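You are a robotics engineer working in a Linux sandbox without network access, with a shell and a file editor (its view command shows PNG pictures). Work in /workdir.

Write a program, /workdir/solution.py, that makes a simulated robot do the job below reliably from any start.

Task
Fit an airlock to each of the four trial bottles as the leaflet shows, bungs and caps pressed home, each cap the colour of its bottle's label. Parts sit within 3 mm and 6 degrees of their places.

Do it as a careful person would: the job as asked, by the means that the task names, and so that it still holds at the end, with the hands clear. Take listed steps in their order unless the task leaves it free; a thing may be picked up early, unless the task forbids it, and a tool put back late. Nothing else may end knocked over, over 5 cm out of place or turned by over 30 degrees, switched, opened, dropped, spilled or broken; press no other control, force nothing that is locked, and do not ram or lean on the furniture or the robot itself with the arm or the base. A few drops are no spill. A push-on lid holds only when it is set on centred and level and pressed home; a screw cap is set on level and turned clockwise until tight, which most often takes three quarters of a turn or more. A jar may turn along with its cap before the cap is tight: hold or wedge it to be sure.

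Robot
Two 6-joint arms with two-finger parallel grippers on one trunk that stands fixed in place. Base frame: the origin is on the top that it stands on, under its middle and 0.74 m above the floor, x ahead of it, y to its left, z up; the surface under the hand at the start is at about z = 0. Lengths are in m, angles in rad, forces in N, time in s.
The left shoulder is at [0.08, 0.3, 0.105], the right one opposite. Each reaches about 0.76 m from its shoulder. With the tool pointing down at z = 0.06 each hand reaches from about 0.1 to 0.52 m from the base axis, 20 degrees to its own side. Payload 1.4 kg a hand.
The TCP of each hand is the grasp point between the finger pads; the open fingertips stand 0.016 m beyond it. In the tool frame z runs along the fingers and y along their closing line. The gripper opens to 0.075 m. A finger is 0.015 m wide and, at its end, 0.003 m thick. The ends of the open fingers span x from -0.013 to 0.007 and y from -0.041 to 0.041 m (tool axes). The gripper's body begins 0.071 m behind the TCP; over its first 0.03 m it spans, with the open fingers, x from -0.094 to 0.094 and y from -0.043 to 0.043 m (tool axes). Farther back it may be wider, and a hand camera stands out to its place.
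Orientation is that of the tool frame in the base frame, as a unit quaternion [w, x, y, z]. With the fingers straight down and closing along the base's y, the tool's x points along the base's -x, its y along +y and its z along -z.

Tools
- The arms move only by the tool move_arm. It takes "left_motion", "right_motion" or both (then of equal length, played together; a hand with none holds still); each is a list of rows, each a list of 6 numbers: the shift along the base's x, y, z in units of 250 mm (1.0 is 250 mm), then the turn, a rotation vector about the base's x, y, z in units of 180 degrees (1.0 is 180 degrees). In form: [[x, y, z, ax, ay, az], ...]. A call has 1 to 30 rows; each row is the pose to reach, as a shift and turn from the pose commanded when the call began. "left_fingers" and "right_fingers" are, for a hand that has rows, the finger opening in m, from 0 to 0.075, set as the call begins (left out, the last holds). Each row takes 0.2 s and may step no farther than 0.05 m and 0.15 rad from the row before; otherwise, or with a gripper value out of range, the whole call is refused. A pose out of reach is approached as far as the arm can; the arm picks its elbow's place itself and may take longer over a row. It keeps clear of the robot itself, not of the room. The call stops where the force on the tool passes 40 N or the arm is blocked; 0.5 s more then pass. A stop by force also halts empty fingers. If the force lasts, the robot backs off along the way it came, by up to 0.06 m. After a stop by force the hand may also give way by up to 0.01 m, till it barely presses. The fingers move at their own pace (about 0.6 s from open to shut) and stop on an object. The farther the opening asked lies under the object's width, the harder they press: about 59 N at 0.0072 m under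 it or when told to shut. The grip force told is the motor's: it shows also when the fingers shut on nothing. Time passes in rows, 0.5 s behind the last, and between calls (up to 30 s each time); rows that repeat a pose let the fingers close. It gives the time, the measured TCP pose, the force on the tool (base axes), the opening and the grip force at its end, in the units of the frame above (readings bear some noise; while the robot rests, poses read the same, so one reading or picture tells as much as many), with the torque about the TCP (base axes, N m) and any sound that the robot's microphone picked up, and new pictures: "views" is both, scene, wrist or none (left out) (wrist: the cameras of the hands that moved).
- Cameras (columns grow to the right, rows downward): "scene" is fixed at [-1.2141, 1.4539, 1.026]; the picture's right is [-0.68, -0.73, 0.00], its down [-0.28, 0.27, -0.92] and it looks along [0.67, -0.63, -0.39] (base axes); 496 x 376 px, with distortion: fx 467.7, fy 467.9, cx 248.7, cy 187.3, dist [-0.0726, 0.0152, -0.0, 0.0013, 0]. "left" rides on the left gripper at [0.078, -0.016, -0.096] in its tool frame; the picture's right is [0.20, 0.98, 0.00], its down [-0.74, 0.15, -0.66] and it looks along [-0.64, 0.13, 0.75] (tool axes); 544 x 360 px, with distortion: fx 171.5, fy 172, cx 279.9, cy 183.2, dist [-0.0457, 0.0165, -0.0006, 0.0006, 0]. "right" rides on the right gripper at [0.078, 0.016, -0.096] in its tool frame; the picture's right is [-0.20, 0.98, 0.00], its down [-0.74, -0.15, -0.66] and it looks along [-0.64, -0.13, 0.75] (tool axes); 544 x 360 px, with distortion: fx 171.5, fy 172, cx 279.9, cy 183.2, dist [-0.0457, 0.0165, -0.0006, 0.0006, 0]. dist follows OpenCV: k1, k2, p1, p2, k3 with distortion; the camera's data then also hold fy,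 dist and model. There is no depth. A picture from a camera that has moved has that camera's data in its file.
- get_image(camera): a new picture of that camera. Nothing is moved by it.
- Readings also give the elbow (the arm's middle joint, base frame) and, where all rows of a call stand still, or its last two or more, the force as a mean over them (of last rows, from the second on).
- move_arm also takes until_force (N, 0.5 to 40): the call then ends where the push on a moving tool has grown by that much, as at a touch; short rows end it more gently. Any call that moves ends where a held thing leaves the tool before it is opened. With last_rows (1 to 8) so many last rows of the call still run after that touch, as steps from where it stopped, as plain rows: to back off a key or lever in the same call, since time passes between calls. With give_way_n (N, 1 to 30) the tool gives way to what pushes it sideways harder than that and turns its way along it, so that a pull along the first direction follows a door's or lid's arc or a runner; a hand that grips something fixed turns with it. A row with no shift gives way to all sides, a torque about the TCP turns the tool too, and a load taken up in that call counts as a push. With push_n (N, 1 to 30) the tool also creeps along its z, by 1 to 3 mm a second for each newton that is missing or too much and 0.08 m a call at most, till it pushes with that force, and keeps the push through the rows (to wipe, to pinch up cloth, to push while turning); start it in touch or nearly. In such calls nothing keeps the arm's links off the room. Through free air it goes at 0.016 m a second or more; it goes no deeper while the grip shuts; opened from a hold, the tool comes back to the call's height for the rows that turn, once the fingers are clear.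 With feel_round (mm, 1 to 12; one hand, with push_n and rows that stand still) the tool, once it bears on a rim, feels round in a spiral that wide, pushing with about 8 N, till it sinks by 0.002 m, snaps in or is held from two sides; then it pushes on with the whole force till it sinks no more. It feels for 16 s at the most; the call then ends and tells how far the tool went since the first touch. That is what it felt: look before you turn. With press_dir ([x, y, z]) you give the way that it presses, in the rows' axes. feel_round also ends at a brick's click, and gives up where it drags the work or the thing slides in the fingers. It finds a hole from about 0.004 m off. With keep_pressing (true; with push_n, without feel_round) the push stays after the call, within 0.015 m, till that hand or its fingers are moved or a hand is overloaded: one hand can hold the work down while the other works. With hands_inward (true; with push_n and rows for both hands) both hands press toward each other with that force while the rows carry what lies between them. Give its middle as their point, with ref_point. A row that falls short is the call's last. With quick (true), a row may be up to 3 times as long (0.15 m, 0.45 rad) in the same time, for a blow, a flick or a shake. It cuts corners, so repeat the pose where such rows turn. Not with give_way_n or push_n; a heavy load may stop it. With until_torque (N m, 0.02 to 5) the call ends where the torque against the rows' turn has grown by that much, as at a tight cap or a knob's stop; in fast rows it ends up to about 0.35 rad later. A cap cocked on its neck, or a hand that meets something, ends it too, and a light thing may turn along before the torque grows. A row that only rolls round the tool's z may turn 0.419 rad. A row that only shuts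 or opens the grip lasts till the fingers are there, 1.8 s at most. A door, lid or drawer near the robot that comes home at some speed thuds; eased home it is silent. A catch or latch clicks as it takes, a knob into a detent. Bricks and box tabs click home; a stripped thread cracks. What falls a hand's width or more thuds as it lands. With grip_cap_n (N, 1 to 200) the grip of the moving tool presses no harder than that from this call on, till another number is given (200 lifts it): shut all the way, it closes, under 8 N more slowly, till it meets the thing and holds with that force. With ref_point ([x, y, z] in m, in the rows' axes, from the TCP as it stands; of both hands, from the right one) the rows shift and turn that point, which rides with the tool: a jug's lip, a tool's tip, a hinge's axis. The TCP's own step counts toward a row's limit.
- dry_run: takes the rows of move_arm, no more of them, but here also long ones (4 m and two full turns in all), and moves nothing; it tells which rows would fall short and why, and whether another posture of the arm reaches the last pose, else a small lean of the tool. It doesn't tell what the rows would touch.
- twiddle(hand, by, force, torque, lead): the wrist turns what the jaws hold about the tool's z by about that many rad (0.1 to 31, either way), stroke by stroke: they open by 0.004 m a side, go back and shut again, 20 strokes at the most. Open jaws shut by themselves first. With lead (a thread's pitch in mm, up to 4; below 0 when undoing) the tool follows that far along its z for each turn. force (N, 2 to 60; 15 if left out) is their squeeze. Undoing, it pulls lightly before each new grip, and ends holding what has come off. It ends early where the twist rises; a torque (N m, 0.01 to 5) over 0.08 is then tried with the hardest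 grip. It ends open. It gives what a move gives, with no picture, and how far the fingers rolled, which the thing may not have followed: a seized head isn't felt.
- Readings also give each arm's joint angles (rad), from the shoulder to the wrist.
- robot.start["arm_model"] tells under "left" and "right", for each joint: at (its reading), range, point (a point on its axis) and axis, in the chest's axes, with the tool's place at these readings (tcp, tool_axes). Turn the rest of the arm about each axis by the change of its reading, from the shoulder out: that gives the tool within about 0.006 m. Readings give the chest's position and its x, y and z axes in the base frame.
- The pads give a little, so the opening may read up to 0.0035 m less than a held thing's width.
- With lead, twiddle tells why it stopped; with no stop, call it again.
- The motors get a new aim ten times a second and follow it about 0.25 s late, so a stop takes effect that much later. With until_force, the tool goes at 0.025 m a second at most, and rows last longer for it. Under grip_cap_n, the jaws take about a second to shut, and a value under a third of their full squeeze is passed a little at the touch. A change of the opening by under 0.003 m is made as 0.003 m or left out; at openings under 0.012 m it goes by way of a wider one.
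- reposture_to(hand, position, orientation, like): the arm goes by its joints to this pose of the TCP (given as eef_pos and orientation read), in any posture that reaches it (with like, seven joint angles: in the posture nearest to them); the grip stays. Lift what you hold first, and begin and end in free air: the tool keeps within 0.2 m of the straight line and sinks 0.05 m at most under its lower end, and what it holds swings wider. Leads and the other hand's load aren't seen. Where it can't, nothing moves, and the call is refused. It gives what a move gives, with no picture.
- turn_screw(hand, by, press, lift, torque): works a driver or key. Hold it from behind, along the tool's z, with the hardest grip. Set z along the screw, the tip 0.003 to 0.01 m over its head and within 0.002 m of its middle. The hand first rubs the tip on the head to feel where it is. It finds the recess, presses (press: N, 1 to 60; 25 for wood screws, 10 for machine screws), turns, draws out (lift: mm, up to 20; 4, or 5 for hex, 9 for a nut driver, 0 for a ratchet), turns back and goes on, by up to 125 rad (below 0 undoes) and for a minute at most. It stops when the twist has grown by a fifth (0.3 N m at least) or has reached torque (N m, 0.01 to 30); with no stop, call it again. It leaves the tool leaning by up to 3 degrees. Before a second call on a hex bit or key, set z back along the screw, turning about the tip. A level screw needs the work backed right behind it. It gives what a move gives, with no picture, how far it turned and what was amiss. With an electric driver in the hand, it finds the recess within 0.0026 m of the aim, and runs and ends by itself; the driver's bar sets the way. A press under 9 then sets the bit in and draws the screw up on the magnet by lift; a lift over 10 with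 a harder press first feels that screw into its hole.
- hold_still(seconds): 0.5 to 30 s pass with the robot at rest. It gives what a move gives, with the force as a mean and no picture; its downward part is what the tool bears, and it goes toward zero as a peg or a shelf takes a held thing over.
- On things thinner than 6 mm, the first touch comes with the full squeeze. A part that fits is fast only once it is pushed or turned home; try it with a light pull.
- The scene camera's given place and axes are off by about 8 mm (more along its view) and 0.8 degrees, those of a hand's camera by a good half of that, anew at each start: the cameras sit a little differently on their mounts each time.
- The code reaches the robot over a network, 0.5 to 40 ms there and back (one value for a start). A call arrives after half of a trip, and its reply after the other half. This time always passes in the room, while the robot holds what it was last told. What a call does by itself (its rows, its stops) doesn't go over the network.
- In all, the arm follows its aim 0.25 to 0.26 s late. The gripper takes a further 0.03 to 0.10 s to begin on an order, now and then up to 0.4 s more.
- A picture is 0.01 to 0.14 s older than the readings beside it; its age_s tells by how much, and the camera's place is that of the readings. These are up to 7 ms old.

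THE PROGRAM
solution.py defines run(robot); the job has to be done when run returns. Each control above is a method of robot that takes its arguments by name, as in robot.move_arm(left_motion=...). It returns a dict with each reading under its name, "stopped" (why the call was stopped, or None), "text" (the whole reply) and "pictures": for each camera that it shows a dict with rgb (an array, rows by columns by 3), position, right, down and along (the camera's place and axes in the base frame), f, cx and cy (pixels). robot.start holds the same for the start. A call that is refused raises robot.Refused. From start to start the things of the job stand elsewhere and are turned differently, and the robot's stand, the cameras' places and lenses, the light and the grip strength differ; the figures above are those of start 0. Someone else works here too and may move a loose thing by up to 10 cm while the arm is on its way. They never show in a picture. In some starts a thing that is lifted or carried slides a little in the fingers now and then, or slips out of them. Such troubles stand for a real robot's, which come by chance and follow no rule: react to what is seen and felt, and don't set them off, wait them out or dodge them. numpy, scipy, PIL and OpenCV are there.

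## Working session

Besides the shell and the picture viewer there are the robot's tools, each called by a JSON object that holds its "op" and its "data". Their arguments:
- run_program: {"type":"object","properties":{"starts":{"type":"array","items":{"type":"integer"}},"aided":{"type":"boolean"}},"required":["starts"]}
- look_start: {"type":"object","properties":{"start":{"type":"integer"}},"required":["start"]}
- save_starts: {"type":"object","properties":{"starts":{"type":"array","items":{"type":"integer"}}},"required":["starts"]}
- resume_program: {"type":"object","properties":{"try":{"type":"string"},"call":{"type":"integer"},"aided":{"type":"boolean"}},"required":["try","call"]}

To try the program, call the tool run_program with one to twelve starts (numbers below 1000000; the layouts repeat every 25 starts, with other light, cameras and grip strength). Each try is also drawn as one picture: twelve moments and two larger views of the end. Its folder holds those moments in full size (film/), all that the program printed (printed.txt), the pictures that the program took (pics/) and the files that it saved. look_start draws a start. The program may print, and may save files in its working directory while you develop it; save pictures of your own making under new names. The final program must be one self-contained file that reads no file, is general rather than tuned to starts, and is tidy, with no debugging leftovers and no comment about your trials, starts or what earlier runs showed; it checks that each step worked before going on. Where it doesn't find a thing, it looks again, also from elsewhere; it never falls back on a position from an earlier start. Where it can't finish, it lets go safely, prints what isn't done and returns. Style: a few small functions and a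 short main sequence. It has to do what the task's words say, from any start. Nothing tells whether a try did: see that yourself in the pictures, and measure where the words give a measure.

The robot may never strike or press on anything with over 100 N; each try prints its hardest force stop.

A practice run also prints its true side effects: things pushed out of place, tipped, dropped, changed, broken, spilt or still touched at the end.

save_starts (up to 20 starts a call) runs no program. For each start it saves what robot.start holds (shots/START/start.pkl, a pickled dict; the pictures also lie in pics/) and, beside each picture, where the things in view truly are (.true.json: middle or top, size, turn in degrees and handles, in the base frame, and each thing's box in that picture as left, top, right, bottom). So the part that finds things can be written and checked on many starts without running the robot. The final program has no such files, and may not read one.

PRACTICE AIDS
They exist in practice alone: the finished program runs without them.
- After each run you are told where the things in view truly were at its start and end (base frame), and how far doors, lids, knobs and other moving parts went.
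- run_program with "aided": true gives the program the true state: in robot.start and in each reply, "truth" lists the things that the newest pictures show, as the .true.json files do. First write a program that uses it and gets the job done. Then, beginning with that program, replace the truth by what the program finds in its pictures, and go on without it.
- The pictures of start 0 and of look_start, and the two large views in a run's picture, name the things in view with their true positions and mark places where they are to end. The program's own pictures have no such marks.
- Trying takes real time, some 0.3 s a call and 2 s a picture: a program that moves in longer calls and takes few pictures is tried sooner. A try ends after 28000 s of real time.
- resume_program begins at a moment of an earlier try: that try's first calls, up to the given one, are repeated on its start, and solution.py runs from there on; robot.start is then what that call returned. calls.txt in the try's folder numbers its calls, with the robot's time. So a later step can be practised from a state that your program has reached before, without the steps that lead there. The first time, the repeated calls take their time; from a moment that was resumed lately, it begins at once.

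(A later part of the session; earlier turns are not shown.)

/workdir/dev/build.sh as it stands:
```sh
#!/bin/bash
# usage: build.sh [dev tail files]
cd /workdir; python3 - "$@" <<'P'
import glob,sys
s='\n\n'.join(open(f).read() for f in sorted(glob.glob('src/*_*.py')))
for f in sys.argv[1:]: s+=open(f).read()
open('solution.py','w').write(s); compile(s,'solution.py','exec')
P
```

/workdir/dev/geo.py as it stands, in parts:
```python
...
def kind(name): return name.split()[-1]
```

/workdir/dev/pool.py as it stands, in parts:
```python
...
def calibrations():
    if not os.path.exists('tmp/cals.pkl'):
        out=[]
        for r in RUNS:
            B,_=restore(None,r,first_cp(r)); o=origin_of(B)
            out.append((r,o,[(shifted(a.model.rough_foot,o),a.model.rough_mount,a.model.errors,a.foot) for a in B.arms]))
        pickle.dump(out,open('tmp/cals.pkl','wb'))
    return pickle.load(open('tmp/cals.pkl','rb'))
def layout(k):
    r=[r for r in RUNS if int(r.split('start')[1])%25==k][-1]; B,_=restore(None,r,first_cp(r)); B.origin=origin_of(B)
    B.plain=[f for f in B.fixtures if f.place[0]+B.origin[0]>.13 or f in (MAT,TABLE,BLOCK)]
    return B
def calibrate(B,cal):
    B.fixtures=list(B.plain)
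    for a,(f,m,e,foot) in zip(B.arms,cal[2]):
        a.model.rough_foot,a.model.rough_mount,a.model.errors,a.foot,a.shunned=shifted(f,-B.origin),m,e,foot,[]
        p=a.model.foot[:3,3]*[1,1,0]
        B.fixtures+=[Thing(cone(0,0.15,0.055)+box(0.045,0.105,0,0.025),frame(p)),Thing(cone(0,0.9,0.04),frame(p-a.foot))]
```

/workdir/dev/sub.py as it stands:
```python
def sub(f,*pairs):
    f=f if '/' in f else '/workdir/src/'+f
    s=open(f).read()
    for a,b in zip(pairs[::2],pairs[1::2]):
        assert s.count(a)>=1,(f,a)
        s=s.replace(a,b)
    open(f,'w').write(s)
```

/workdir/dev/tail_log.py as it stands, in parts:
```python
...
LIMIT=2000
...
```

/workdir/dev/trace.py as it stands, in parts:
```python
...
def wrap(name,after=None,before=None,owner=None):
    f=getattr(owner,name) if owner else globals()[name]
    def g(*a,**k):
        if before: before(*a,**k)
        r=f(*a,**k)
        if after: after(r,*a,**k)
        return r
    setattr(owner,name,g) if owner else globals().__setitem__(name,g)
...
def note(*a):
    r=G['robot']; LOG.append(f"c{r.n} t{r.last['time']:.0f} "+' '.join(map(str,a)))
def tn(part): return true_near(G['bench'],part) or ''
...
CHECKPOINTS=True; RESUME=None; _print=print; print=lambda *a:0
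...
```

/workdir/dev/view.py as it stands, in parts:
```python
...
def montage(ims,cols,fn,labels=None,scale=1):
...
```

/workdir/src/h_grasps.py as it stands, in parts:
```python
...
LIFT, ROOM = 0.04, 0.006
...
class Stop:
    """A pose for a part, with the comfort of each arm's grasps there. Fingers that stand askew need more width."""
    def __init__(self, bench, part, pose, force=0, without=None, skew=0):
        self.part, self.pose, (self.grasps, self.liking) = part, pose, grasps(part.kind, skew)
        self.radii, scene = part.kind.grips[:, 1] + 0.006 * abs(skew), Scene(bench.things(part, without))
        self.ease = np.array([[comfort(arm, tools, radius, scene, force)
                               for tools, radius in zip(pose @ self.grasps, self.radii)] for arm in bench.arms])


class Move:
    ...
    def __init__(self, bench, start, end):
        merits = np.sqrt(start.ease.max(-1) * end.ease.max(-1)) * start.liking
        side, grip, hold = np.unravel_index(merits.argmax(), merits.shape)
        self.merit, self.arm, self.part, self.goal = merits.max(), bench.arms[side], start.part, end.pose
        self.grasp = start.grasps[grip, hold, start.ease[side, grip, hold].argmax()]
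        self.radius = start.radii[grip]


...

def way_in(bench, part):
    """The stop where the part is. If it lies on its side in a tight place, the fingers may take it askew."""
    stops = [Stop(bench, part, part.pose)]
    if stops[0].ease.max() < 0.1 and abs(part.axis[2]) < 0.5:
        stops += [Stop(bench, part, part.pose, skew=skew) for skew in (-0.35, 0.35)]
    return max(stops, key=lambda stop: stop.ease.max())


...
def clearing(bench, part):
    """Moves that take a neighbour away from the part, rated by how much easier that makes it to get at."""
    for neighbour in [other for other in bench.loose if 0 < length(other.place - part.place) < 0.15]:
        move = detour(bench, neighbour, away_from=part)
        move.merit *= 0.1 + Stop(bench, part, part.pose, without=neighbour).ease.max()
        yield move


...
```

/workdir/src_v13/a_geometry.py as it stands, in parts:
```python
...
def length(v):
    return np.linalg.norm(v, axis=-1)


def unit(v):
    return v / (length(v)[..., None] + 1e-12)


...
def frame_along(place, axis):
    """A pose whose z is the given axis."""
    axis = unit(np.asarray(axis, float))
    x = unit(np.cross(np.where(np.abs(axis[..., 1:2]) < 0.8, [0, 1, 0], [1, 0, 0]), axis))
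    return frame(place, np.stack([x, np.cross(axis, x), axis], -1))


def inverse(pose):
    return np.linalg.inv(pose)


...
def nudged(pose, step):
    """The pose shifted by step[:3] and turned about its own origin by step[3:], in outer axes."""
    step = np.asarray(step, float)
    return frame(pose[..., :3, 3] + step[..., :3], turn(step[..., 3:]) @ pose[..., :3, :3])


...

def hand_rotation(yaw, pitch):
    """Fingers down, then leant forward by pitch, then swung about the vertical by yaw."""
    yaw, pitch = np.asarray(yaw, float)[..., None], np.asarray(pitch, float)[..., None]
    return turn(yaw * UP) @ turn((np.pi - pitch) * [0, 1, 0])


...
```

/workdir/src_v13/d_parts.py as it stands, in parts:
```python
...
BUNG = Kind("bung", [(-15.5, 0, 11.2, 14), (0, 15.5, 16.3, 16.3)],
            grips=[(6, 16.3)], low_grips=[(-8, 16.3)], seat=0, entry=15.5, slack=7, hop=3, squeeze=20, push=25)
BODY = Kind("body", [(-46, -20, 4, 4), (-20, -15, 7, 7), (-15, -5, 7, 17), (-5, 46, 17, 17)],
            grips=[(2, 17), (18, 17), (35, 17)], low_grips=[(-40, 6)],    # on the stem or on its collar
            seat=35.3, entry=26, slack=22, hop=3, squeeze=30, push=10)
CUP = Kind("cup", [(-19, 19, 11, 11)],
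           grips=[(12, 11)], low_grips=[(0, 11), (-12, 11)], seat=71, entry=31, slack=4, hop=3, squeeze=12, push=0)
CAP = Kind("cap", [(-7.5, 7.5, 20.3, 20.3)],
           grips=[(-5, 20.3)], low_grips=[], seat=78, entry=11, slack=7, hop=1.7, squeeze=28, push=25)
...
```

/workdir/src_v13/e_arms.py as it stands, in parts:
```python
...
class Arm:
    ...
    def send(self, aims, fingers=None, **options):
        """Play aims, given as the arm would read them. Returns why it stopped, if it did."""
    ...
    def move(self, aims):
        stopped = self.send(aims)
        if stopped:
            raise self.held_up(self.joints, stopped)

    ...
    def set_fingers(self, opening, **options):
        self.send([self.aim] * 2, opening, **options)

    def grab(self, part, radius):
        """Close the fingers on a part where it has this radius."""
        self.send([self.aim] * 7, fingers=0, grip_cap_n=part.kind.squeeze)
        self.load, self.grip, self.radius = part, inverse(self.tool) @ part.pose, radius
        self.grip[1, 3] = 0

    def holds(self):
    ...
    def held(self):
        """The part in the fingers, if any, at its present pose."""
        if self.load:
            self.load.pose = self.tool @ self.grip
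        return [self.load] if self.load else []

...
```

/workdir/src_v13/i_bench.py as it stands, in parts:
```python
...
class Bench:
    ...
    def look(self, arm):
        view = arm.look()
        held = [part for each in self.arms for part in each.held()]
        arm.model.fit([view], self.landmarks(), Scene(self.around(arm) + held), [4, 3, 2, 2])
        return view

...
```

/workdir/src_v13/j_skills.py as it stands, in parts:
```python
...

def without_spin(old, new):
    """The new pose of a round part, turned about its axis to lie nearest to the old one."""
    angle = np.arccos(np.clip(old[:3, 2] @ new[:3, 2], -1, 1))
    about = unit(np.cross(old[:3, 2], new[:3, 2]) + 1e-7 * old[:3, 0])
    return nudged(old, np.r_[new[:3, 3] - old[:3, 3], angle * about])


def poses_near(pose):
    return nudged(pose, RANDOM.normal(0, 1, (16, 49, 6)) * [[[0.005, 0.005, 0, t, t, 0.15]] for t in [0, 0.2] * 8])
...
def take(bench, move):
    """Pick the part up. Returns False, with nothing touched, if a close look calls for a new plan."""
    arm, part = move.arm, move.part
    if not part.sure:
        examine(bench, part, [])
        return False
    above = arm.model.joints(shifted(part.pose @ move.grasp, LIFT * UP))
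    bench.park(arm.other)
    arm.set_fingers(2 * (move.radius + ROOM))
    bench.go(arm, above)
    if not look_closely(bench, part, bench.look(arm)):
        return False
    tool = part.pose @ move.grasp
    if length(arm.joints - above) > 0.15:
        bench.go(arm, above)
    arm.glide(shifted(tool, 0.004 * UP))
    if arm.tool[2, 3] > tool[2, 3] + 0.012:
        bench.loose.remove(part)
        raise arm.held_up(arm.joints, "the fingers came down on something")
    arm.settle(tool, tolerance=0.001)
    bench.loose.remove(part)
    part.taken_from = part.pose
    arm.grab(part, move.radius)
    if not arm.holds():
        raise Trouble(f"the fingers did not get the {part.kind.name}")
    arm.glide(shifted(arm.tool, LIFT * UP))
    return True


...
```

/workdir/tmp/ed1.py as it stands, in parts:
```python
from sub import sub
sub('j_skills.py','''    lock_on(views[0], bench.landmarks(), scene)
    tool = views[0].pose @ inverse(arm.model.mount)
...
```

```bash
cd /workdir; export PYTHONPATH=dev:$PYTHONPATH; grep -n "def frame_along" -A10 src/a_geometry.py
python3 - <<'P'
from sub import sub
sub('h_grasps.py',
'self.radius = start.radii[grip]','self.radius, self.opening = start.part.kind.grips[grip, 1], 2 * (start.radii[grip] + ROOM)')
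sub('j_skills.py','arm.set_fingers(2 * (move.radius + ROOM))','arm.set_fingers(move.opening)')
sub('e_arms.py','''        """Close the fingers on a part where it has this radius."""
        self.send([self.aim] * 7, fingers=0, grip_cap_n=part.kind.squeeze)
        self.load, self.grip, self.radius = part, inverse(self.tool) @ part.pose, radius
        self.grip[1, 3] = 0
''','''        """Close the fingers on a part where it has this radius. That brings its axis into their middle plane."""
        self.send([self.aim] * 7, fingers=0, grip_cap_n=part.kind.squeeze)
        axis, place = (inverse(self.tool) @ part.pose)[:3, 2:].T * [1, 0, 1]
        self.load, self.grip, self.radius = part, frame_along(place, unit(axis)), radius
''')
P
grep -n "\.grab(\|\.grip\b" src/*.py | cut -c1-190; cat src/k_checks.py; cat tmp/marg.txt
```

```text
53:def frame_along(place, axis):
54-    """A pose whose z is the given axis."""
55-    axis = unit(np.asarray(axis, float))
56-    x = unit(np.cross(np.where(np.abs(axis[..., 1:2]) < 0.8, [0, 1, 0], [1, 0, 0]), axis))
57-    return frame(place, np.stack([x, np.cross(axis, x), axis], -1))
58-
59-
60-def inverse(pose):
61-    return np.linalg.inv(pose)
62-
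63-
src/e_arms.py:51:        self.load, self.grip, self.radius, self.heard = None, None, 0, ""
src/e_arms.py:162:        self.load, self.grip, self.radius = part, frame_along(place, unit(axis)), radius
src/e_arms.py:169:        return self.grip[:3, 3] - self.load.kind.half_length * self.grip[:3, 2]
src/e_arms.py:173:        return self.model.joints(pose @ inverse(self.grip))
src/e_arms.py:191:            self.load.pose = self.tool @ self.grip
src/e_arms.py:224:            balls, poses = self.load.kind.balls, self.model.tool(joints) @ self.grip
src/j_skills.py:74:    arm.grab(part, move.radius)
src/j_skills.py:85:        ease = comfort(arm, goals @ inverse(arm.grip), arm.radius, Scene(bench.things()), force)
src/j_skills.py:104:    arm.glide(goal @ inverse(arm.grip), pace=0.008)
src/j_skills.py:115:    grips = nudged(arm.grip, slides * slide)
src/j_skills.py:139:    grip = without_spin(arm.grip, inverse(tool) @ slid @ poses[0])
src/j_skills.py:155:    score, arm.grip, tool = swivelled if swivelled[0] > plain[0] + 0.15 else plain
src/j_skills.py:161:    tips = carry(goal @ inverse(arm.grip), FINGERTIP)[:, 2].min()
src/j_skills.py:169:        goal, tip, axis = easiest(bench, arm, [over_rim(arm, goal)], kind.push), arm.tip(), arm.grip[:3, 2]
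src/j_skills.py:171:        arm.settle(shifted(goal @ inverse(arm.grip), (kind.entry + 0.009) * UP), tip, tolerance=0.002)
src/j_skills.py:177:        if score > 0.3 * bench.strictness and length(arm.tip() - tip) < 0.006 and arm.grip[:3, 2] @ axis > 0.995:
src/j_skills.py:184:    kind, tool = arm.load.kind, goal @ inverse(arm.grip)
src/j_skills.py:221:    arm.grab(part, arm.radius)
src/j_skills.py:226:    arm.settle(goal @ inverse(arm.grip), arm.tip(), tolerance=0.0004)
src/j_skills.py:230:    arm.grab(cup, arm.radius)
src/j_skills.py:265:        arm.grip = arm.grip @ frame(np.zeros(3), turn([np.pi, 0, 0]))
# ---------------------------------------------------------------------------- checking what is fitted

FLICK_PITCHES = np.radians([-40, -30, 30, 40, 50, 60, 70, 80])
FLICK_GAIN = 0.0005     # how far a cup slides with each flick of its body


def confirm(bench, part):
    """Look whether a fitted part stands at its place, from elsewhere too if need be."""
    views = []
    for axis in np.eye(3)[[2, 1, 0, 2]]:
        for view in bench.look_at(part.place, axis, 0.18, part, views):
            views.append(view)
            lock_on(view, BOARD + bench.rack.marks, Scene(bench.things()))
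            if match(part, part.pose[None], [view], [1])[0] > 0.18:
                return
    bench.fitted.remove(part)
    raise Trouble(f"the {part.kind.name} has not stayed in its place", part.place)


def cup_offset(bench, body):
    """How far off the axis a cup stands in a fitted body; None if no cup shows in it."""
    mouth, views, best, clearest = body.place + BODY.half_length * UP, [], None, 0.42
    marks = [bench.fitted_at(mouth)[BUNG], body]
    bench.park(bench.nearer_first(mouth)[1])
    for _ in range(4):
        for view in bench.look_at(mouth - CUP_DEPTH * UP, UP, 0.13, body, views):
            views.append(view)
            view = aligned(view, marks, Scene(bench.things()), (3, 2, 2), mouth, np.repeat([0.002, 0.003], 3))
            offset, clarity = cup_in_mouth(view, mouth)
            if clarity > clearest:
                best, clearest = offset, clarity
        if clearest > 0.6:
            break
    return best


def astride(bench, body, way):
    """The arm and tool pose that best put a fingertip on each side of a body's rim, closing along a given way."""
    tools = frame(np.zeros(3), hand_rotation(YAWS, FLICK_PITCHES[:, None])).reshape(-1, 4, 4)
    tips = carry(tools, FINGERTIP)
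    lowest = tips[np.arange(len(tips)), tips[..., 2].argmin(1)]
    tools = shifted(tools, body.place + (BODY.half_length - 0.004) * UP - lowest)
    scene = Scene(bench.things(*bench.fitted_at(body.place).values()))
    merits = np.array([comfort(arm, tools, BODY.radius, scene) * (tools[:, :3, 1] @ way) ** 8 for arm in bench.arms])
    if not merits.any():
        raise Trouble("neither hand can get at the body")
    side, best = np.unravel_index(merits.argmax(), merits.shape)
    return bench.arms[side], tools[best]


def flick(bench, body, offset):
    """Tip a body, within its play, toward its cup's side and let it spring back, so that the cup slides inward."""
    arm, tool = astride(bench, body, unit(offset))
    way = tool[:3, 1] * np.sign(tool[:3, 1] @ offset)
    arm.set_fingers(2 * (BODY.radius + ROOM))
    bench.go(arm, arm.model.joints(shifted(tool, 0.03 * UP)))
    for _ in range(min(round(length(offset) / FLICK_GAIN) - 1, 4)):
        arm.settle(shifted(tool, 0.008 * UP), tolerance=0.002)
        arm.settle(tool, tolerance=0.001)
        for _ in range(2):
            arm.glide(shifted(tool, (ROOM + 0.0035) * way), pace=0.004)
        arm.move([shifted(arm.aim, 0.015 * UP)] * 2)
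    bench.back_off(arm)


def centre_cup(bench, body):
    """Measure the cup in a body and flick it toward the middle until it stands near enough."""
    for _ in range(5):
        offset = cup_offset(bench, body)
        if offset is None or length(offset) < 0.001:
            return
        flick(bench, body, offset)
102
16 body [499.36466178 325.20486084  26.        ] zero 0.00 q [0.175, 0.175, 0.178, 0.29]
17 bung [166.5267496  326.53842529  15.31415814] zero 0.00 q [0.004, 0.009, 0.034, 0.088]
18 body [532.11759202 182.92746297  16.79356316] zero 0.00 q [0.235, 0.235, 0.248, 0.299]
```

```bash
cd /workdir; export PYTHONPATH=dev:$PYTHONPATH
python3 - <<'P'
from sub import sub
ws='''def without_spin(old, new):
    """The new pose of a round part, turned about its axis to lie nearest to the old one."""
    angle = np.arccos(np.clip(old[:3, 2] @ new[:3, 2], -1, 1))
    about = unit(np.cross(old[:3, 2], new[:3, 2]) + 1e-7 * old[:3, 0])
    return nudged(old, np.r_[new[:3, 3] - old[:3, 3], angle * about])


'''
sub('j_skills.py',ws,'')
sub('a_geometry.py','def hand_rotation(',ws+'def hand_rotation(')
sub('e_arms.py','''        axis, place = (inverse(self.tool) @ part.pose)[:3, 2:].T * [1, 0, 1]
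        self.load, self.grip, self.radius = part, frame_along(place, unit(axis)), radius
''','''        grip = inverse(self.tool) @ part.pose
        axis, place = grip[:3, 2:].T * [1, 0, 1]
        self.load, self.grip, self.radius = part, without_spin(grip, frame_along(place, axis)), radius
''')
P
cat > tmp/skew2.py <<'P'
from pool import *
C=calibrations(); k=int(sys.argv[1]); at=np.array(eval(sys.argv[2]))/1000
B=layout(k); p=min(B.loose,key=lambda p:length((p.place+B.origin)[:2]-at)); print(p.colour,p.axis)
B.loose=[q for q in B.loose if q is p or [BUNG,BODY,CUP,CAP].index(q.kind)>[BUNG,BODY,CUP,CAP].index(p.kind)]
R=[]
for c in C[::-4]:
    calibrate(B,c); R.append([Stop(B,p,p.pose,skew=s).ease.max() for s in (-.35,0,.35)])
print(np.percentile(R,[0,10,50,90],axis=0))
P
ulimit -v 3000000; timeout 250 python3 tmp/skew2.py 17 166,326; timeout 300 python3 tmp/skew2.py 6 177,279; grep -n "plan\|FIT\|TROUB" runs/073_start817/trace.txt | head -14 | cut -c1-170; ls runs/073_start817/cp*; cat tmp/marg.txt
```

```text
bung [-1.  -0.   0.3]
[[0.  0.  0. ]
 [0.  0.  0. ]
 [0.  0.  0. ]
 [0.2 0.  0.3]]
body [-1.   0.2  0. ]
[[0.5 0.  0. ]
 [0.6 0.  0. ]
 [0.7 0.  0. ]
 [0.9 0.  0.1]]
17:c60 t124 plan left bung [-18.6 328.5  24.5] tilt 0 pitch 30 merit 0.98 goal
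24:c86 t173 FIT bung True
25:c86 t173 plan left bung [156.5 315.8  24.6] tilt 2 pitch 30 merit 0.98 goal
32:c116 t222 FIT bung True
33:c116 t222 plan left bung [-181.3  191.3   15.3] tilt 72 pitch -55 merit 0.53 goal
40:c143 t281 FIT bung True
41:c143 t281 plan left body [-137.1  360.6   25.9] tilt 90 pitch -70 merit 0.01 DETOUR [-25. 450.  17.]
45:c157 t332 plan left bung [-188.5  276.5   15.3] tilt 72 pitch -90 merit 0.06 DETOUR [-40.  345.   25.3]
47:c162 t344 TROUBLE the left arm was held up: the arm would meet the robot's body
48:c163 t345 plan left bung [-188.7  276.9   15.3] tilt 72 pitch -80 merit 0.02 DETOUR [-40.  345.   25.3]
50:c168 t355 TROUBLE the left arm was held up: the arm would meet the robot's body
51:c169 t356 plan left body [-82.4 271.3  26. ] tilt 90 pitch 110 merit 0.00 DETOUR [-250.  450.   17.]
55:c183 t396 plan left bung [-189.1  277.2   15.3] tilt 72 pitch -100 merit 0.04 DETOUR [-40.  345.   25.3]
59:c197 t431 plan left bung [-40.  345.   25.3] tilt 90 pitch -45 merit 0.92 goal
runs/073_start817/cp116.pkl
runs/073_start817/cp143.pkl
runs/073_start817/cp258.pkl
runs/073_start817/cp289.pkl
runs/073_start817/cp337.pkl
runs/073_start817/cp376.pkl
runs/073_start817/cp421.pkl
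runs/073_start817/cp452.pkl
runs/073_start817/cp56.pkl
runs/073_start817/cp86.pkl
102
16 body [499.36466178 325.20486084  26.        ] zero 0.00 q [0.175, 0.175, 0.178, 0.29]
17 bung [166.5267496  326.53842529  15.31415814] zero 0.00 q [0.004, 0.009, 0.034, 0.088]
18 body [532.11759202 182.92746297  16.79356316] zero 0.00 q [0.235, 0.235, 0.248, 0.299]
21 bung [116.29902683  34.43289699  16.3       ] zero 0.00 q [0.07, 0.07, 0.139, 0.252]
```

```bash
cd /workdir; export PYTHONPATH=dev:$PYTHONPATH
cat > tmp/skew2.py <<'P'
from pool import *
np.set_printoptions(precision=2)
C=calibrations(); k=int(sys.argv[1]); at=np.array(eval(sys.argv[2]))/1000
B=layout(k); p=min(B.loose,key=lambda p:length((p.place+B.origin)[:2]-at)); print(p.colour,p.axis)
L=[q for q in B.loose if [BUNG,BODY,CUP,CAP].index(q.kind)>[BUNG,BODY,CUP,CAP].index(p.kind)]
L.sort(key=lambda q:length(q.place-p.place))
for drop in (0,1,20):
    B.loose=[p]+L[drop:]; R=[]
    for c in C[::-9]:
        calibrate(B,c); R.append([Stop(B,p,p.pose,skew=s).ease.max() for s in (-.6,-.35,0,.35,.6)])
    print(drop,np.percentile(R,[0,50,90],axis=0))
P
ulimit -v 3000000; timeout 280 python3 tmp/skew2.py 17 166,326; timeout 280 python3 tmp/skew2.py 21 116,34; cat tmp/marg.txt
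```

```text
bung [-0.95 -0.    0.31]
0 [[0.16 0.   0.   0.   0.31]
 [0.24 0.   0.   0.03 0.62]
 [0.4  0.08 0.   0.18 0.73]]
1 [[0.16 0.   0.   0.14 0.31]
 [0.41 0.01 0.03 0.35 0.62]
 [0.48 0.08 0.12 0.45 0.73]]
20 [[0.58 0.17 0.01 0.24 0.48]
 [0.9  0.53 0.09 0.44 0.65]
 [0.92 0.67 0.23 0.6  0.73]]
bung [-1.   -0.06  0.  ]
0 [[0.34 0.   0.07 0.56 0.6 ]
 [0.35 0.   0.32 0.82 0.92]
 [0.43 0.   0.41 0.85 0.93]]
1 [[0.34 0.   0.07 0.56 0.6 ]
 [0.35 0.   0.32 0.82 0.92]
 [0.43 0.   0.41 0.85 0.93]]
20 [[0.34 0.   0.07 0.56 0.6 ]
 [0.35 0.   0.32 0.82 0.92]
 [0.43 0.   0.41 0.85 0.93]]
102
16 body [499.36466178 325.20486084  26.        ] zero 0.00 q [0.175, 0.175, 0.178, 0.29]
17 bung [166.5267496  326.53842529  15.31415814] zero 0.00 q [0.004, 0.009, 0.034, 0.088]
18 body [532.11759202 182.92746297  16.79356316] zero 0.00 q [0.235, 0.235, 0.248, 0.299]
21 bung [116.29902683  34.43289699  16.3       ] zero 0.00 q [0.07, 0.07, 0.139, 0.252]
22 body [130.08536254 237.771227    16.79640544] zero 0.21 q [0.0, 0.0, 0.0, 0.404]
```

```bash
cd /workdir; export PYTHONPATH=dev:$PYTHONPATH
python3 - <<'P'
from sub import sub
sub('h_grasps.py','0.006 * abs(skew)','0.01 * abs(skew)',
'''def way_in(bench, part):
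    """The stop where the part is. If it lies on its side in a tight place, the fingers may take it askew."""
    stops = [Stop(bench, part, part.pose)]
    if stops[0].ease.max() < 0.1 and abs(part.axis[2]) < 0.5:
        stops += [Stop(bench, part, part.pose, skew=skew) for skew in (-0.35, 0.35)]
    return max(stops, key=lambda stop: stop.ease.max())
''','''def way_in(bench, part, without=None):
    """The stop where the part is. If it lies on its side in a tight place, the fingers may take it askew."""
    stops = []
    for skews in ([0], [-0.3, 0.3], [-0.55, 0.55]):
        stops += [Stop(bench, part, part.pose, without=without, skew=skew) for skew in skews]
        best = max(stops, key=lambda stop: stop.ease.max())
        if best.ease.max() > 0.15 or abs(part.axis[2]) > 0.5:
            break
    return best
''',
'Stop(bench, part, part.pose, without=neighbour).ease.max()','way_in(bench, part, neighbour).ease.max()')
P
cat > tmp/res.py <<'P'

RESUME=('073_start817',143); LIMIT=180; CHECKPOINTS=False
wrap('way_in',lambda r,b,p,*a:note('  WAYIN',r.radii*1000,r.ease.max((0,2,3))*100))
wrap('take',lambda r,b,m:r and (m.arm.look(),note('  taken',m.opening,tn(m.arm.held()[0]),[ (t['yaw'],t['tilt']) for t in G['robot'].truth if t['name'].endswith(m.part.kind.name)],np.degrees(np.arctan2(*m.part.axis[1::-1])))))
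P
dev/build.sh dev/tail_log.py dev/trace.py tmp/res.py; grep -n "plan\|FIT\|TROUB" runs/075_start822/trace.txt | head -22 | cut -c1-170; grep -n "plan\|FIT\|TROUB" runs/073_start821/trace.txt | head -12 | cut -c1-170; cat tmp/marg.txt
```

```text
8:c56 t90 plan left bung [-118.1  368.8   24.5] tilt 0 pitch 30 merit 0.98 goal
15:c81 t164 FIT bung True
16:c81 t164 plan left bung [ 53.  356.   24.5] tilt 0 pitch 30 merit 0.98 goal
23:c108 t215 FIT bung True
24:c108 t215 plan left bung [-123.5  236.4   24.5] tilt 0 pitch 30 merit 0.98 goal
31:c138 t269 FIT bung True
32:c138 t269 plan left bung [-55.2 225.7  24.5] tilt 0 pitch 35 merit 0.96 goal
39:c168 t325 FIT bung True
40:c168 t325 plan left body [168.8 326.8  46. ] tilt 0 pitch 35 merit 0.97 goal
49:c194 t376 FIT body True
50:c194 t376 plan left body [ 39.7 224.8  55. ] tilt 0 pitch 30 merit 0.98 goal
60:c223 t434 FIT body True
61:c223 t434 plan left body [-54.1 356.8  26. ] tilt 90 pitch -50 merit 0.90 goal
73:c255 t509 FIT body True
74:c255 t509 plan right body [-224.9  187.8   16.8] tilt 90 pitch 120 merit 0.16 DETOUR [-220.   45.   17.]
76:c261 t534 plan right body [-223.5  194.1   16.9] tilt 90 pitch 120 merit 0.18 DETOUR [-220.   45.   17.]
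79:c273 t559 plan right body [-220.   45.   17.] tilt 90 pitch 100 merit 0.65 goal
83:c278 t569 plan right body [-220.7   40.4   16.8] tilt 90 pitch 100 merit 0.65 goal
93:c306 t623 FIT body True
94:c306 t623 plan right cup [  67.9 -377.1   28. ] tilt 0 pitch 45 merit 0.92 goal
110:c361 t724 FIT cup True
111:c361 t724 plan left cup [-126.2 -302.2   28. ] tilt 0 pitch 45 merit 0.92 goal
8:c56 t90 plan left bung [-23.8 248.3  24.5] tilt 0 pitch 40 merit 0.94 goal
16:c86 t173 FIT bung True
17:c86 t173 plan left bung [-90.  342.6  24.5] tilt 0 pitch 30 merit 0.98 goal
25:c111 t217 FIT bung True
26:c111 t217 plan left bung [-19.3 331.   24.5] tilt 0 pitch 30 merit 0.98 goal
33:c136 t265 FIT bung True
34:c136 t265 plan right bung [-188.7   84.4   16.3] tilt 90 pitch -80 merit 0.14 DETOUR [65.  90.  25.3]
38:c154 t313 plan left bung [65.  90.  25.3] tilt 90 pitch 90 merit 0.48 goal
44:c157 t318 plan left bung [64.9 90.7 25.3] tilt 90 pitch 90 merit 0.48 goal
51:c183 t376 FIT bung True
52:c183 t376 plan left body [  6.7 392.5  46. ] tilt 0 pitch 45 merit 0.93 goal
61:c212 t437 FIT body True
102
16 body [499.36466178 325.20486084  26.        ] zero 0.00 q [0.175, 0.175, 0.178, 0.29]
17 bung [166.5267496  326.53842529  15.31415814] zero 0.00 q [0.004, 0.009, 0.034, 0.088]
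18 body [532.11759202 182.92746297  16.79356316] zero 0.00 q [0.235, 0.235, 0.248, 0.299]
21 bung [116.29902683  34.43289699  16.3       ] zero 0.00 q [0.07, 0.07, 0.139, 0.252]
22 body [130.08536254 237.771227    16.79640544] zero 0.21 q [0.0, 0.0, 0.0, 0.404]
```

{"op": "resume_program", "data": {"try": "073_start817", "call": 143, "aided": true}}

```text
start 817: the program ran to its end; ended at 363 s after 38 calls; force stops 0; side effects: air bung3 is still touched; picture: runs/078_start817/film.png
truly, at the start (base frame, m): airlock body middle [0.273, 0.321, 0.026], turned 47.0 degrees; inner cup middle [0.26, -0.152, 0.028], turned -121.0 degrees; airlock body middle [0.219, 0.41, 0.026], turned 32.0 degrees; inner cup middle [0.44, -0.355, 0.019], turned -48.0 degrees; airlock body middle [0.446, 0.436, 0.046], turned 117.0 degrees; inner cup middle [0.247, -0.234, 0.028], turned 108.0 degrees; airlock body middle [0.579, 0.319, 0.017], turned -63.0 degrees; inner cup middle [0.233, -0.314, 0.028], turned -15.0 degrees; bored bung middle [0.336, 0.378, 0.025], turned 171.0 degrees; red airlock cap middle [0.205, -0.065, 0.017], turned 67.0 degrees; bored bung middle [0.173, 0.241, 0.015], turned -77.0 degrees; yellow airlock cap middle [0.376, -0.179, 0.017], turned 95.0 degrees; bored bung middle [0.513, 0.365, 0.025], turned -98.0 degrees; green airlock cap middle [0.51, -0.296, 0.017], turned 15.0 degrees; bored bung middle [0.167, 0.326, 0.015], turned 128.0 degrees; blue airlock cap middle [0.331, -0.3, 0.017], turned -173.0 degrees
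truly, at the end (base frame, m): airlock body middle [0.271, 0.319, 0.026], turned 48.0 degrees; inner cup middle [0.26, -0.152, 0.028], turned -121.0 degrees; airlock body middle [0.217, 0.409, 0.026], turned 32.0 degrees; inner cup middle [0.44, -0.355, 0.019], turned -48.0 degrees; airlock body middle [0.446, 0.436, 0.046], turned 117.0 degrees; inner cup middle [0.247, -0.234, 0.028], turned 108.0 degrees; airlock body middle [0.579, 0.319, 0.017], turned -63.0 degrees; inner cup middle [0.233, -0.314, 0.028], turned -15.0 degrees; bored bung middle [0.295, -0.07, 0.146], turned 72.0 degrees; red airlock cap middle [0.205, -0.065, 0.017], turned 67.0 degrees; bored bung middle [0.295, 0.09, 0.146], turned 155.0 degrees; yellow airlock cap middle [0.376, -0.179, 0.017], turned 95.0 degrees; bored bung middle [0.295, 0.01, 0.146], turned 157.0 degrees; green airlock cap middle [0.51, -0.296, 0.017], turned 15.0 degrees; bored bung middle [0.295, 0.169, 0.167], turned -105.0 degrees; blue airlock cap middle [0.331, -0.3, 0.017], turned -173.0 degrees
(aims)
  File "solution.py", line 864, in send
    reply = self.robot.move_arm(**{self.side + "_motion": rows.tolist()}, **options)
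  File "solution.py", line 1872, in call
    if s.n>LIMIT: raise RuntimeError('call limit')
                  ^^^^^^^^^^^^^^^^^^^^^^^^^^^^^^^^
RuntimeError: call limit

calls 181 time 363 cpu 11 fitted 3
```

```bash
cd /workdir; head -22 runs/078_start817/trace.txt | cut -c1-260; sed -i "s/'073_start817',143); LIMIT=180/'075_start822',255); LIMIT=290/; \$a _S=Stop.__init__\ndef _i(s,*a,**k):\n    _S(s,*a,**k)\n    if not k.get('skew') and length(s.pose[:2,3]-[-.224,.19])<.02: s.ease*=0\nStop.__init__=_i" tmp/res.py; dev/build.sh dev/tail_log.py dev/trace.py tmp/res.py; tail -9 solution.py | cut -c1-120
```

```text
c143 t281   WAYIN [21.8 21.8] [48.8 50.4]
c143 t281 plan left bung [-188.5  276.5   15.3] tilt 72 pitch -78 merit 0.30 DETOUR [-235.   420.    16.3]
c148 t302   close True 0.81 err [-0.6  0.7  0.3] tilt 72.0/74 true [-188.  276.   15.]
c151 t309   grab w 31.0 g 16
c153 t311   taken 0.05560000000000001 err [-3.2 -1.3  3. ] tilt 81.6/74 true [-189.  273.   53.] [(72.0, 0), (155.0, 0), (157.0, 0), (116.0, 74)] 146.50335728607237
c158 t319 plan left bung [-235.   420.    16.3] tilt 90 pitch -50 merit 0.89 goal
c158 t319   view left 0.94 [-78.8  62.1 112.9] dq 0.7
c160 t322   view left 0.78 [-71.3 -50.5 110.7] dq 1.4
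c162 t326   EXAMINE bung 0.84 [-0.9 -0.4  0. ] err [-1.6  1.9  0.1] tilt 89.7/90 true [-236.  429.   16.]
c162 t326 plan left bung [-237.6  430.9   16.1] tilt 90 pitch -50 merit 0.89 goal
c165 t330   close True 0.81 err [-1.9  2.2  0.1] tilt 89.4/90 true [-236.  429.   16.]
c169 t338   grab w 29.4 g 16
c171 t340   taken 0.0446 err [-2.1  0.9  0.5] tilt 89.1/90 true [-236.  428.   53.] [(72.0, 0), (155.0, 0), (157.0, 0), (116.0, 90)] -153.77404743935386
c175 t351   view right 0.50 [-155.6 -112.8  108.7] dq 2.4
c179 t359   hand 2 1.29/1.30 [ 1.2 -0.4 -0.3  0.7] err [-0.3  0.6  0.7] tilt 1.6/1 true [-60. 118. 171.]
c181 t363 ~~~~^^^^^^^^^^^^^^^^^^^^^^^^^^^^^^^^^^^
  File "solution.py", line 1921, in g
    r=f(*a,**k)
  File "solution.py", line 1601, in slide_in
    arm.settle(shifted(tool, (kind.entry + 0.004) * UP), arm.tip())
    ~~~~~~~~~~^^^^^^^^^^^^^^^^^^^^^^^^^^^^^^^^^^^^^^^^^^^^^^^^^^^^^
  File "solution.py", line 1921, in g

RESUME=('075_start822',255); LIMIT=290; CHECKPOINTS=False
wrap('way_in',lambda r,b,p,*a:note('  WAYIN',r.radii*1000,r.ease.max((0,2,3))*100))
wrap('take',lambda r,b,m:r and (m.arm.look(),note('  taken',m.opening,tn(m.arm.held()[0]),[ (t['yaw'],t['tilt']) for t i
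_S=Stop.__init__
def _i(s,*a,**k):
    _S(s,*a,**k)
    if not k.get('skew') and length(s.pose[:2,3]-[-.224,.19])<.02: s.ease*=0
Stop.__init__=_i
```

{"op": "resume_program", "data": {"try": "075_start822", "call": 255, "aided": true}}

```text
start 822: the program ran to its end; ended at 586 s after 36 calls; force stops 0; side effects: air body1 is still touched; picture: runs/079_start822/film.png
truly, at the start (base frame, m): airlock body middle [0.395, 0.275, 0.056], turned -90.0 degrees; inner cup middle [0.229, -0.253, 0.028], turned -26.0 degrees; airlock body middle [0.132, 0.238, 0.017], turned -3.0 degrees; inner cup middle [0.176, -0.062, 0.01], turned 93.0 degrees; airlock body middle [0.522, 0.376, 0.046], turned 69.0 degrees; inner cup middle [0.422, -0.328, 0.028], turned -57.0 degrees; airlock body middle [0.301, 0.406, 0.026], turned -50.0 degrees; inner cup middle [0.322, -0.194, 0.028], turned -19.0 degrees; bored bung middle [0.232, 0.286, 0.025], turned 85.0 degrees; red airlock cap middle [0.434, -0.17, 0.017], turned -53.0 degrees; bored bung middle [0.3, 0.276, 0.025], turned -168.0 degrees; yellow airlock cap middle [0.26, -0.309, 0.017], turned -48.0 degrees; bored bung middle [0.408, 0.406, 0.025], turned 89.0 degrees; green airlock cap middle [0.419, -0.241, 0.017], turned 134.0 degrees; blue airlock cap middle [0.504, -0.329, 0.014], turned -162.0 degrees; black work board middle [0.355, 0.05, 0.018], turned -90.0 degrees
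truly, at the end (base frame, m): inner cup middle [0.229, -0.253, 0.028], turned -26.0 degrees; airlock body middle [0.31, 0.2, 0.361], turned -127.0 degrees; inner cup middle [0.176, -0.062, 0.01], turned 93.0 degrees; bored bung middle [0.295, 0.17, 0.146], turned -151.0 degrees; yellow airlock cap middle [0.26, -0.309, 0.017], turned -48.0 degrees; yeast trial stand middle [0.295, 0.05, 0.078], turned -90.0 degrees; black work board middle [0.355, 0.05, 0.018], turned -90.0 degrees; airlock leaflet middle [0.629, 0.057, 0.133], turned -91.0 degrees
tions)
  File "solution.py", line 864, in send
    reply = self.robot.move_arm(**{self.side + "_motion": rows.tolist()}, **options)
  File "solution.py", line 1872, in call
    if s.n>LIMIT: raise RuntimeError('call limit')
                  ^^^^^^^^^^^^^^^^^^^^^^^^^^^^^^^^
RuntimeError: call limit

calls 291 time 586 cpu 11 fitted 7
```

```bash
cd /workdir; head -22 runs/079_start822/trace.txt | cut -c1-260; cat tmp/marg.txt; cat runs/076_start901/printed.txt; ls runs/076_start901/film; wc -l runs/076_start901/calls.txt
```

```text
c255 t509   WAYIN [20. 20. 20.  9.] [ 0.   0.   0.  81.6]
c255 t509 plan right body [-224.9  187.8   16.8] tilt 90 pitch 121 merit 0.16 DETOUR [-220.   45.   17.]
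c262 t533   close True 0.57 err [-2.   5.4 -0.2] tilt 90.4/90 true [-223.  188.   17.]
c266 t541   grab w 7.7 g 41
c268 t543   taken 0.030000000000000002 err [-1.   0.2  2.1] tilt 89.0/91 true [-232.  189.   49.] [(-90.0, 0), (13.0, 91), (25.0, 0), (112.0, 0)] 102.07856319461857
c273 t551 plan right body [-220.   45.   17.] tilt 90 pitch 100 merit 0.65 goal
c273 t551   view left 0.62 [-54.4 139.3 197.1] dq 1.2
c275 t555   view left 0.23 [ 70.7  96.  187.7] dq 1.0
c278 t561   EXAMINE body 0.61 [-0.2  1.   0. ] err [-0.5  0.2 -0. ] tilt 90.0/90 true [-226.   42.   17.]
c278 t561 plan right body [-226.5   42.2   17. ] tilt 90 pitch 100 merit 0.65 goal
c284 t572   close True 0.68 err [-1.   2.3 -0. ] tilt 90.0/90 true [-226.   42.   17.]
c288 t580   grab w 33.1 g 26
c290 t582   taken 0.046 err [-0.8  1.5  0.4] tilt 90.6/91 true [-227.   41.   50.] [(-90.0, 0), (12.0, 91), (25.0, 0), (112.0, 0)] 100.97527108814701
c291 t586 ^^^^^^^^^^^^^
  File "solution.py", line 1672, in insert
    aim, arm.heard = line_up(bench, arm, goal), ""
                     ~~~~~~~^^^^^^^^^^^^^^^^^^
  File "solution.py", line 1586, in line_up
    bench.go(arm, arm.tool_joints(shifted(goal, (kind.entry + 0.018) * UP)))
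    ~~~~~~~~^^^^^^^^^^^^^^^^^^^^^^^^^^^^^^^^^^^^^^^^^^^^^^^^^^^^^^^^^^^^^^^^
  File "solution.py", line 1356, in go
    follow(arm, stops)
102
16 body [499.36466178 325.20486084  26.        ] zero 0.00 q [0.175, 0.175, 0.178, 0.29]
17 bung [166.5267496  326.53842529  15.31415814] zero 0.00 q [0.004, 0.009, 0.034, 0.088]
18 body [532.11759202 182.92746297  16.79356316] zero 0.00 q [0.235, 0.235, 0.248, 0.299]
21 bung [116.29902683  34.43289699  16.3       ] zero 0.00 q [0.07, 0.07, 0.139, 0.252]
22 body [130.08536254 237.771227    16.79640544] zero 0.21 q [0.0, 0.0, 0.0, 0.404]
the cup lies badly in the fingers
the cup is not where it was seen
the cup is not where it was seen
the next part is nowhere in sight
the cap is not where it was seen
00_0s.png
01_54s.png
02_141s.png
03_218s.png
04_335s.png
05_521s.png
06_809s.png
07_997s.png
08_1232s.png
09_1519s.png
10_1872s.png
11_2202s.png
1080 runs/076_start901/calls.txt
```

```bash
cd /workdir; dev/build.sh; cp solution.py final_v14.py; rm -rf src_v14; cp -r src src_v14; head -3 runs/076_start901/calls.txt | cut -c1-250; grep -n "grip_cap_n" runs/076_start901/calls.txt | cut -c1-150 | head -50; ls runs/076_start901/pics | wc -l
```

```text
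1 1.1 s move_arm
2 2.9 s move_arm
3 2.9 s get_image
326
```

```bash
cd /workdir; export PYTHONPATH=dev:$PYTHONPATH; cat dev/view.py; ls runs/076_start901/pics/*.png | xargs -n1 basename | tr '\n' ' ' | sed 's/.png//g; s/_left/L/g; s/_right/R/g'; cat runs/076_start901/pics/$(ls runs/076_start901/pics | grep json | tail -1) | tr -d ' \n' | cut -c1-600
```

```text
import sys,pickle,cv2,numpy as np,glob
def pics(run):
    log=pickle.load(open(f'{run}/log.pkl','rb'))
    out=[]
    for i,(n,kw,r) in enumerate(log):
        for c,p in (r.get('pictures') or {}).items(): out.append((i,c,p))
    return log,out
def montage(ims,cols,fn,labels=None,scale=1):
    ims=[cv2.resize(im,None,fx=scale,fy=scale,interpolation=cv2.INTER_CUBIC if scale>1 else cv2.INTER_AREA) if scale!=1 else im.copy() for im in ims]
    H=max(i.shape[0] for i in ims); W=max(i.shape[1] for i in ims)
    rows=(len(ims)+cols-1)//cols
    M=np.zeros((rows*H,cols*W,3),np.uint8)
    for k,im in enumerate(ims):
        im=np.ascontiguousarray(im)
        if labels: cv2.putText(im,str(labels[k]),(3,14),0,0.5,(0,255,255),1)
        M[k//cols*H:k//cols*H+im.shape[0],k%cols*W:k%cols*W+im.shape[1]]=im
    cv2.imwrite(fn,M[...,::-1])
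if __name__=='__main__':
    log,ps=pics(sys.argv[1]); sel=eval('np.r_['+sys.argv[2]+']'); sel=[k for k in sel if k<len(ps)]
    print(len(ps),'pictures')
    montage([ps[k][2]['rgb'] for k in sel],int(sys.argv[3]),'tmp/m.png',[f'{k} c{ps[k][0]} {ps[k][1]}' for k in sel],float(sys.argv[4]) if len(sys.argv)>4 else 1)
000L 000R 000_scene 003L 006L 008L 012L 016L 019L 023L 026L 029L 032L 034L 038R 041R 043R 047R 051R 054R 058R 061R 064R 067R 069R 073L 085R 086L 093R 094L 1002R 1004R 1006R 1010R 1019L 1020R 1034L 1044R 1045L 1062L 1071R 1072L 1086L 1090L 1100R 1101L 1118L 1122L 1131R 1132L 115L 126R 127L 145L 158R 159L 179L 190R 191L 217L 227R 228L 240R 245L 257R 258L 271L 278L 281L 297R 298L 311L 318L 334L 336L 340L 353R 354L 367L 372R 382L 383R 401R 429R 466R 498R 523R 526R 539L 540R 544L 545R 556R 559L 560L 562R 565L 567R 571R 573L 576L 579L 581L 583L 585L 587L 588R 592L 595L 599R 602R 604R 606R 608R 611R 614R 619R 628L 629R 647L 649R 651R 657R 672R 675R 686L 687R 707L 723L 726L 728L 730L 732L 734L 738L 740R 743R 746R 749R 753L 755L 766R 767L 786L 808L 813R 823L 824R 841R 877R 908R 912R 921L 922R 936R 945L 946R 961L 966R 976L 977R 993L 999R {"position":[0.1466,-0.1607,0.1086],"right":[0.631,0.7704,0.0912],"down":[0.1243,-0.2165,0.9684],"along":[0.7658,-0.5996,-0.2323],"f":171.5,"cx":279.9,"cy":183.2,"fy":172.0,"dist":[-0.0457,0.0165,-0.0006,0.0006,0],"model":"radial","age_s":0.026}
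```

View /workdir/runs/076_start901/film.png

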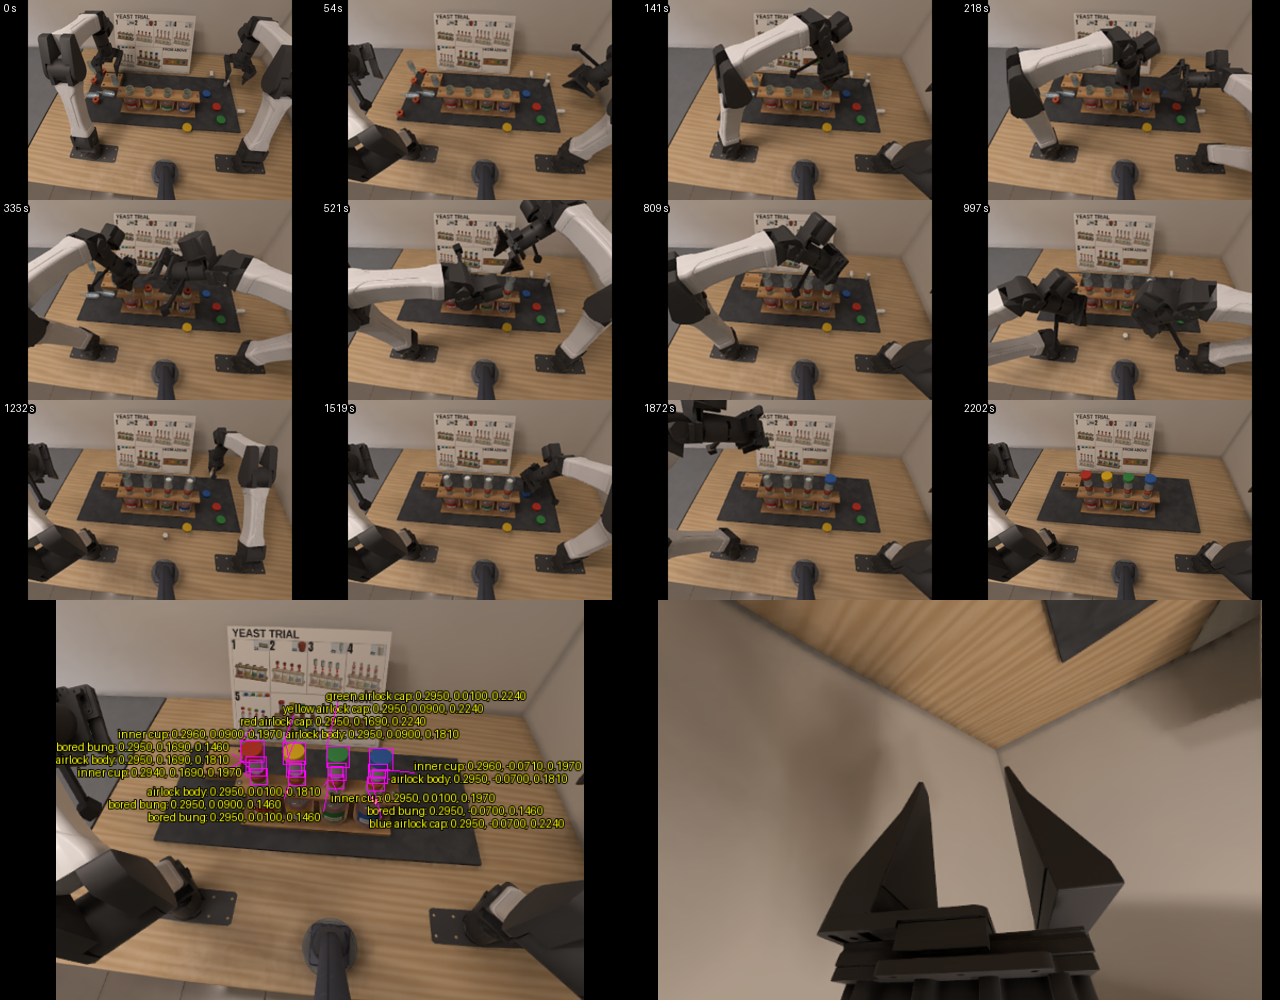

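```bash
cd /workdir; export PYTHONPATH=dev:$PYTHONPATH; python3 - <<'P'
from view import *
fs=sorted(glob.glob('runs/076_start901/pics/*t.png'),key=lambda f:int(f.split('/')[-1].split('_')[0]))
fs=[f for f in fs if 523<=int(f.split('/')[-1].split('_')[0])<=583]
montage([cv2.imread(f)[...,::-1] for f in fs[:15]],3,'tmp/m.png',[f.split('/')[-1] for f in fs])
P
```

```text
(no output)
```

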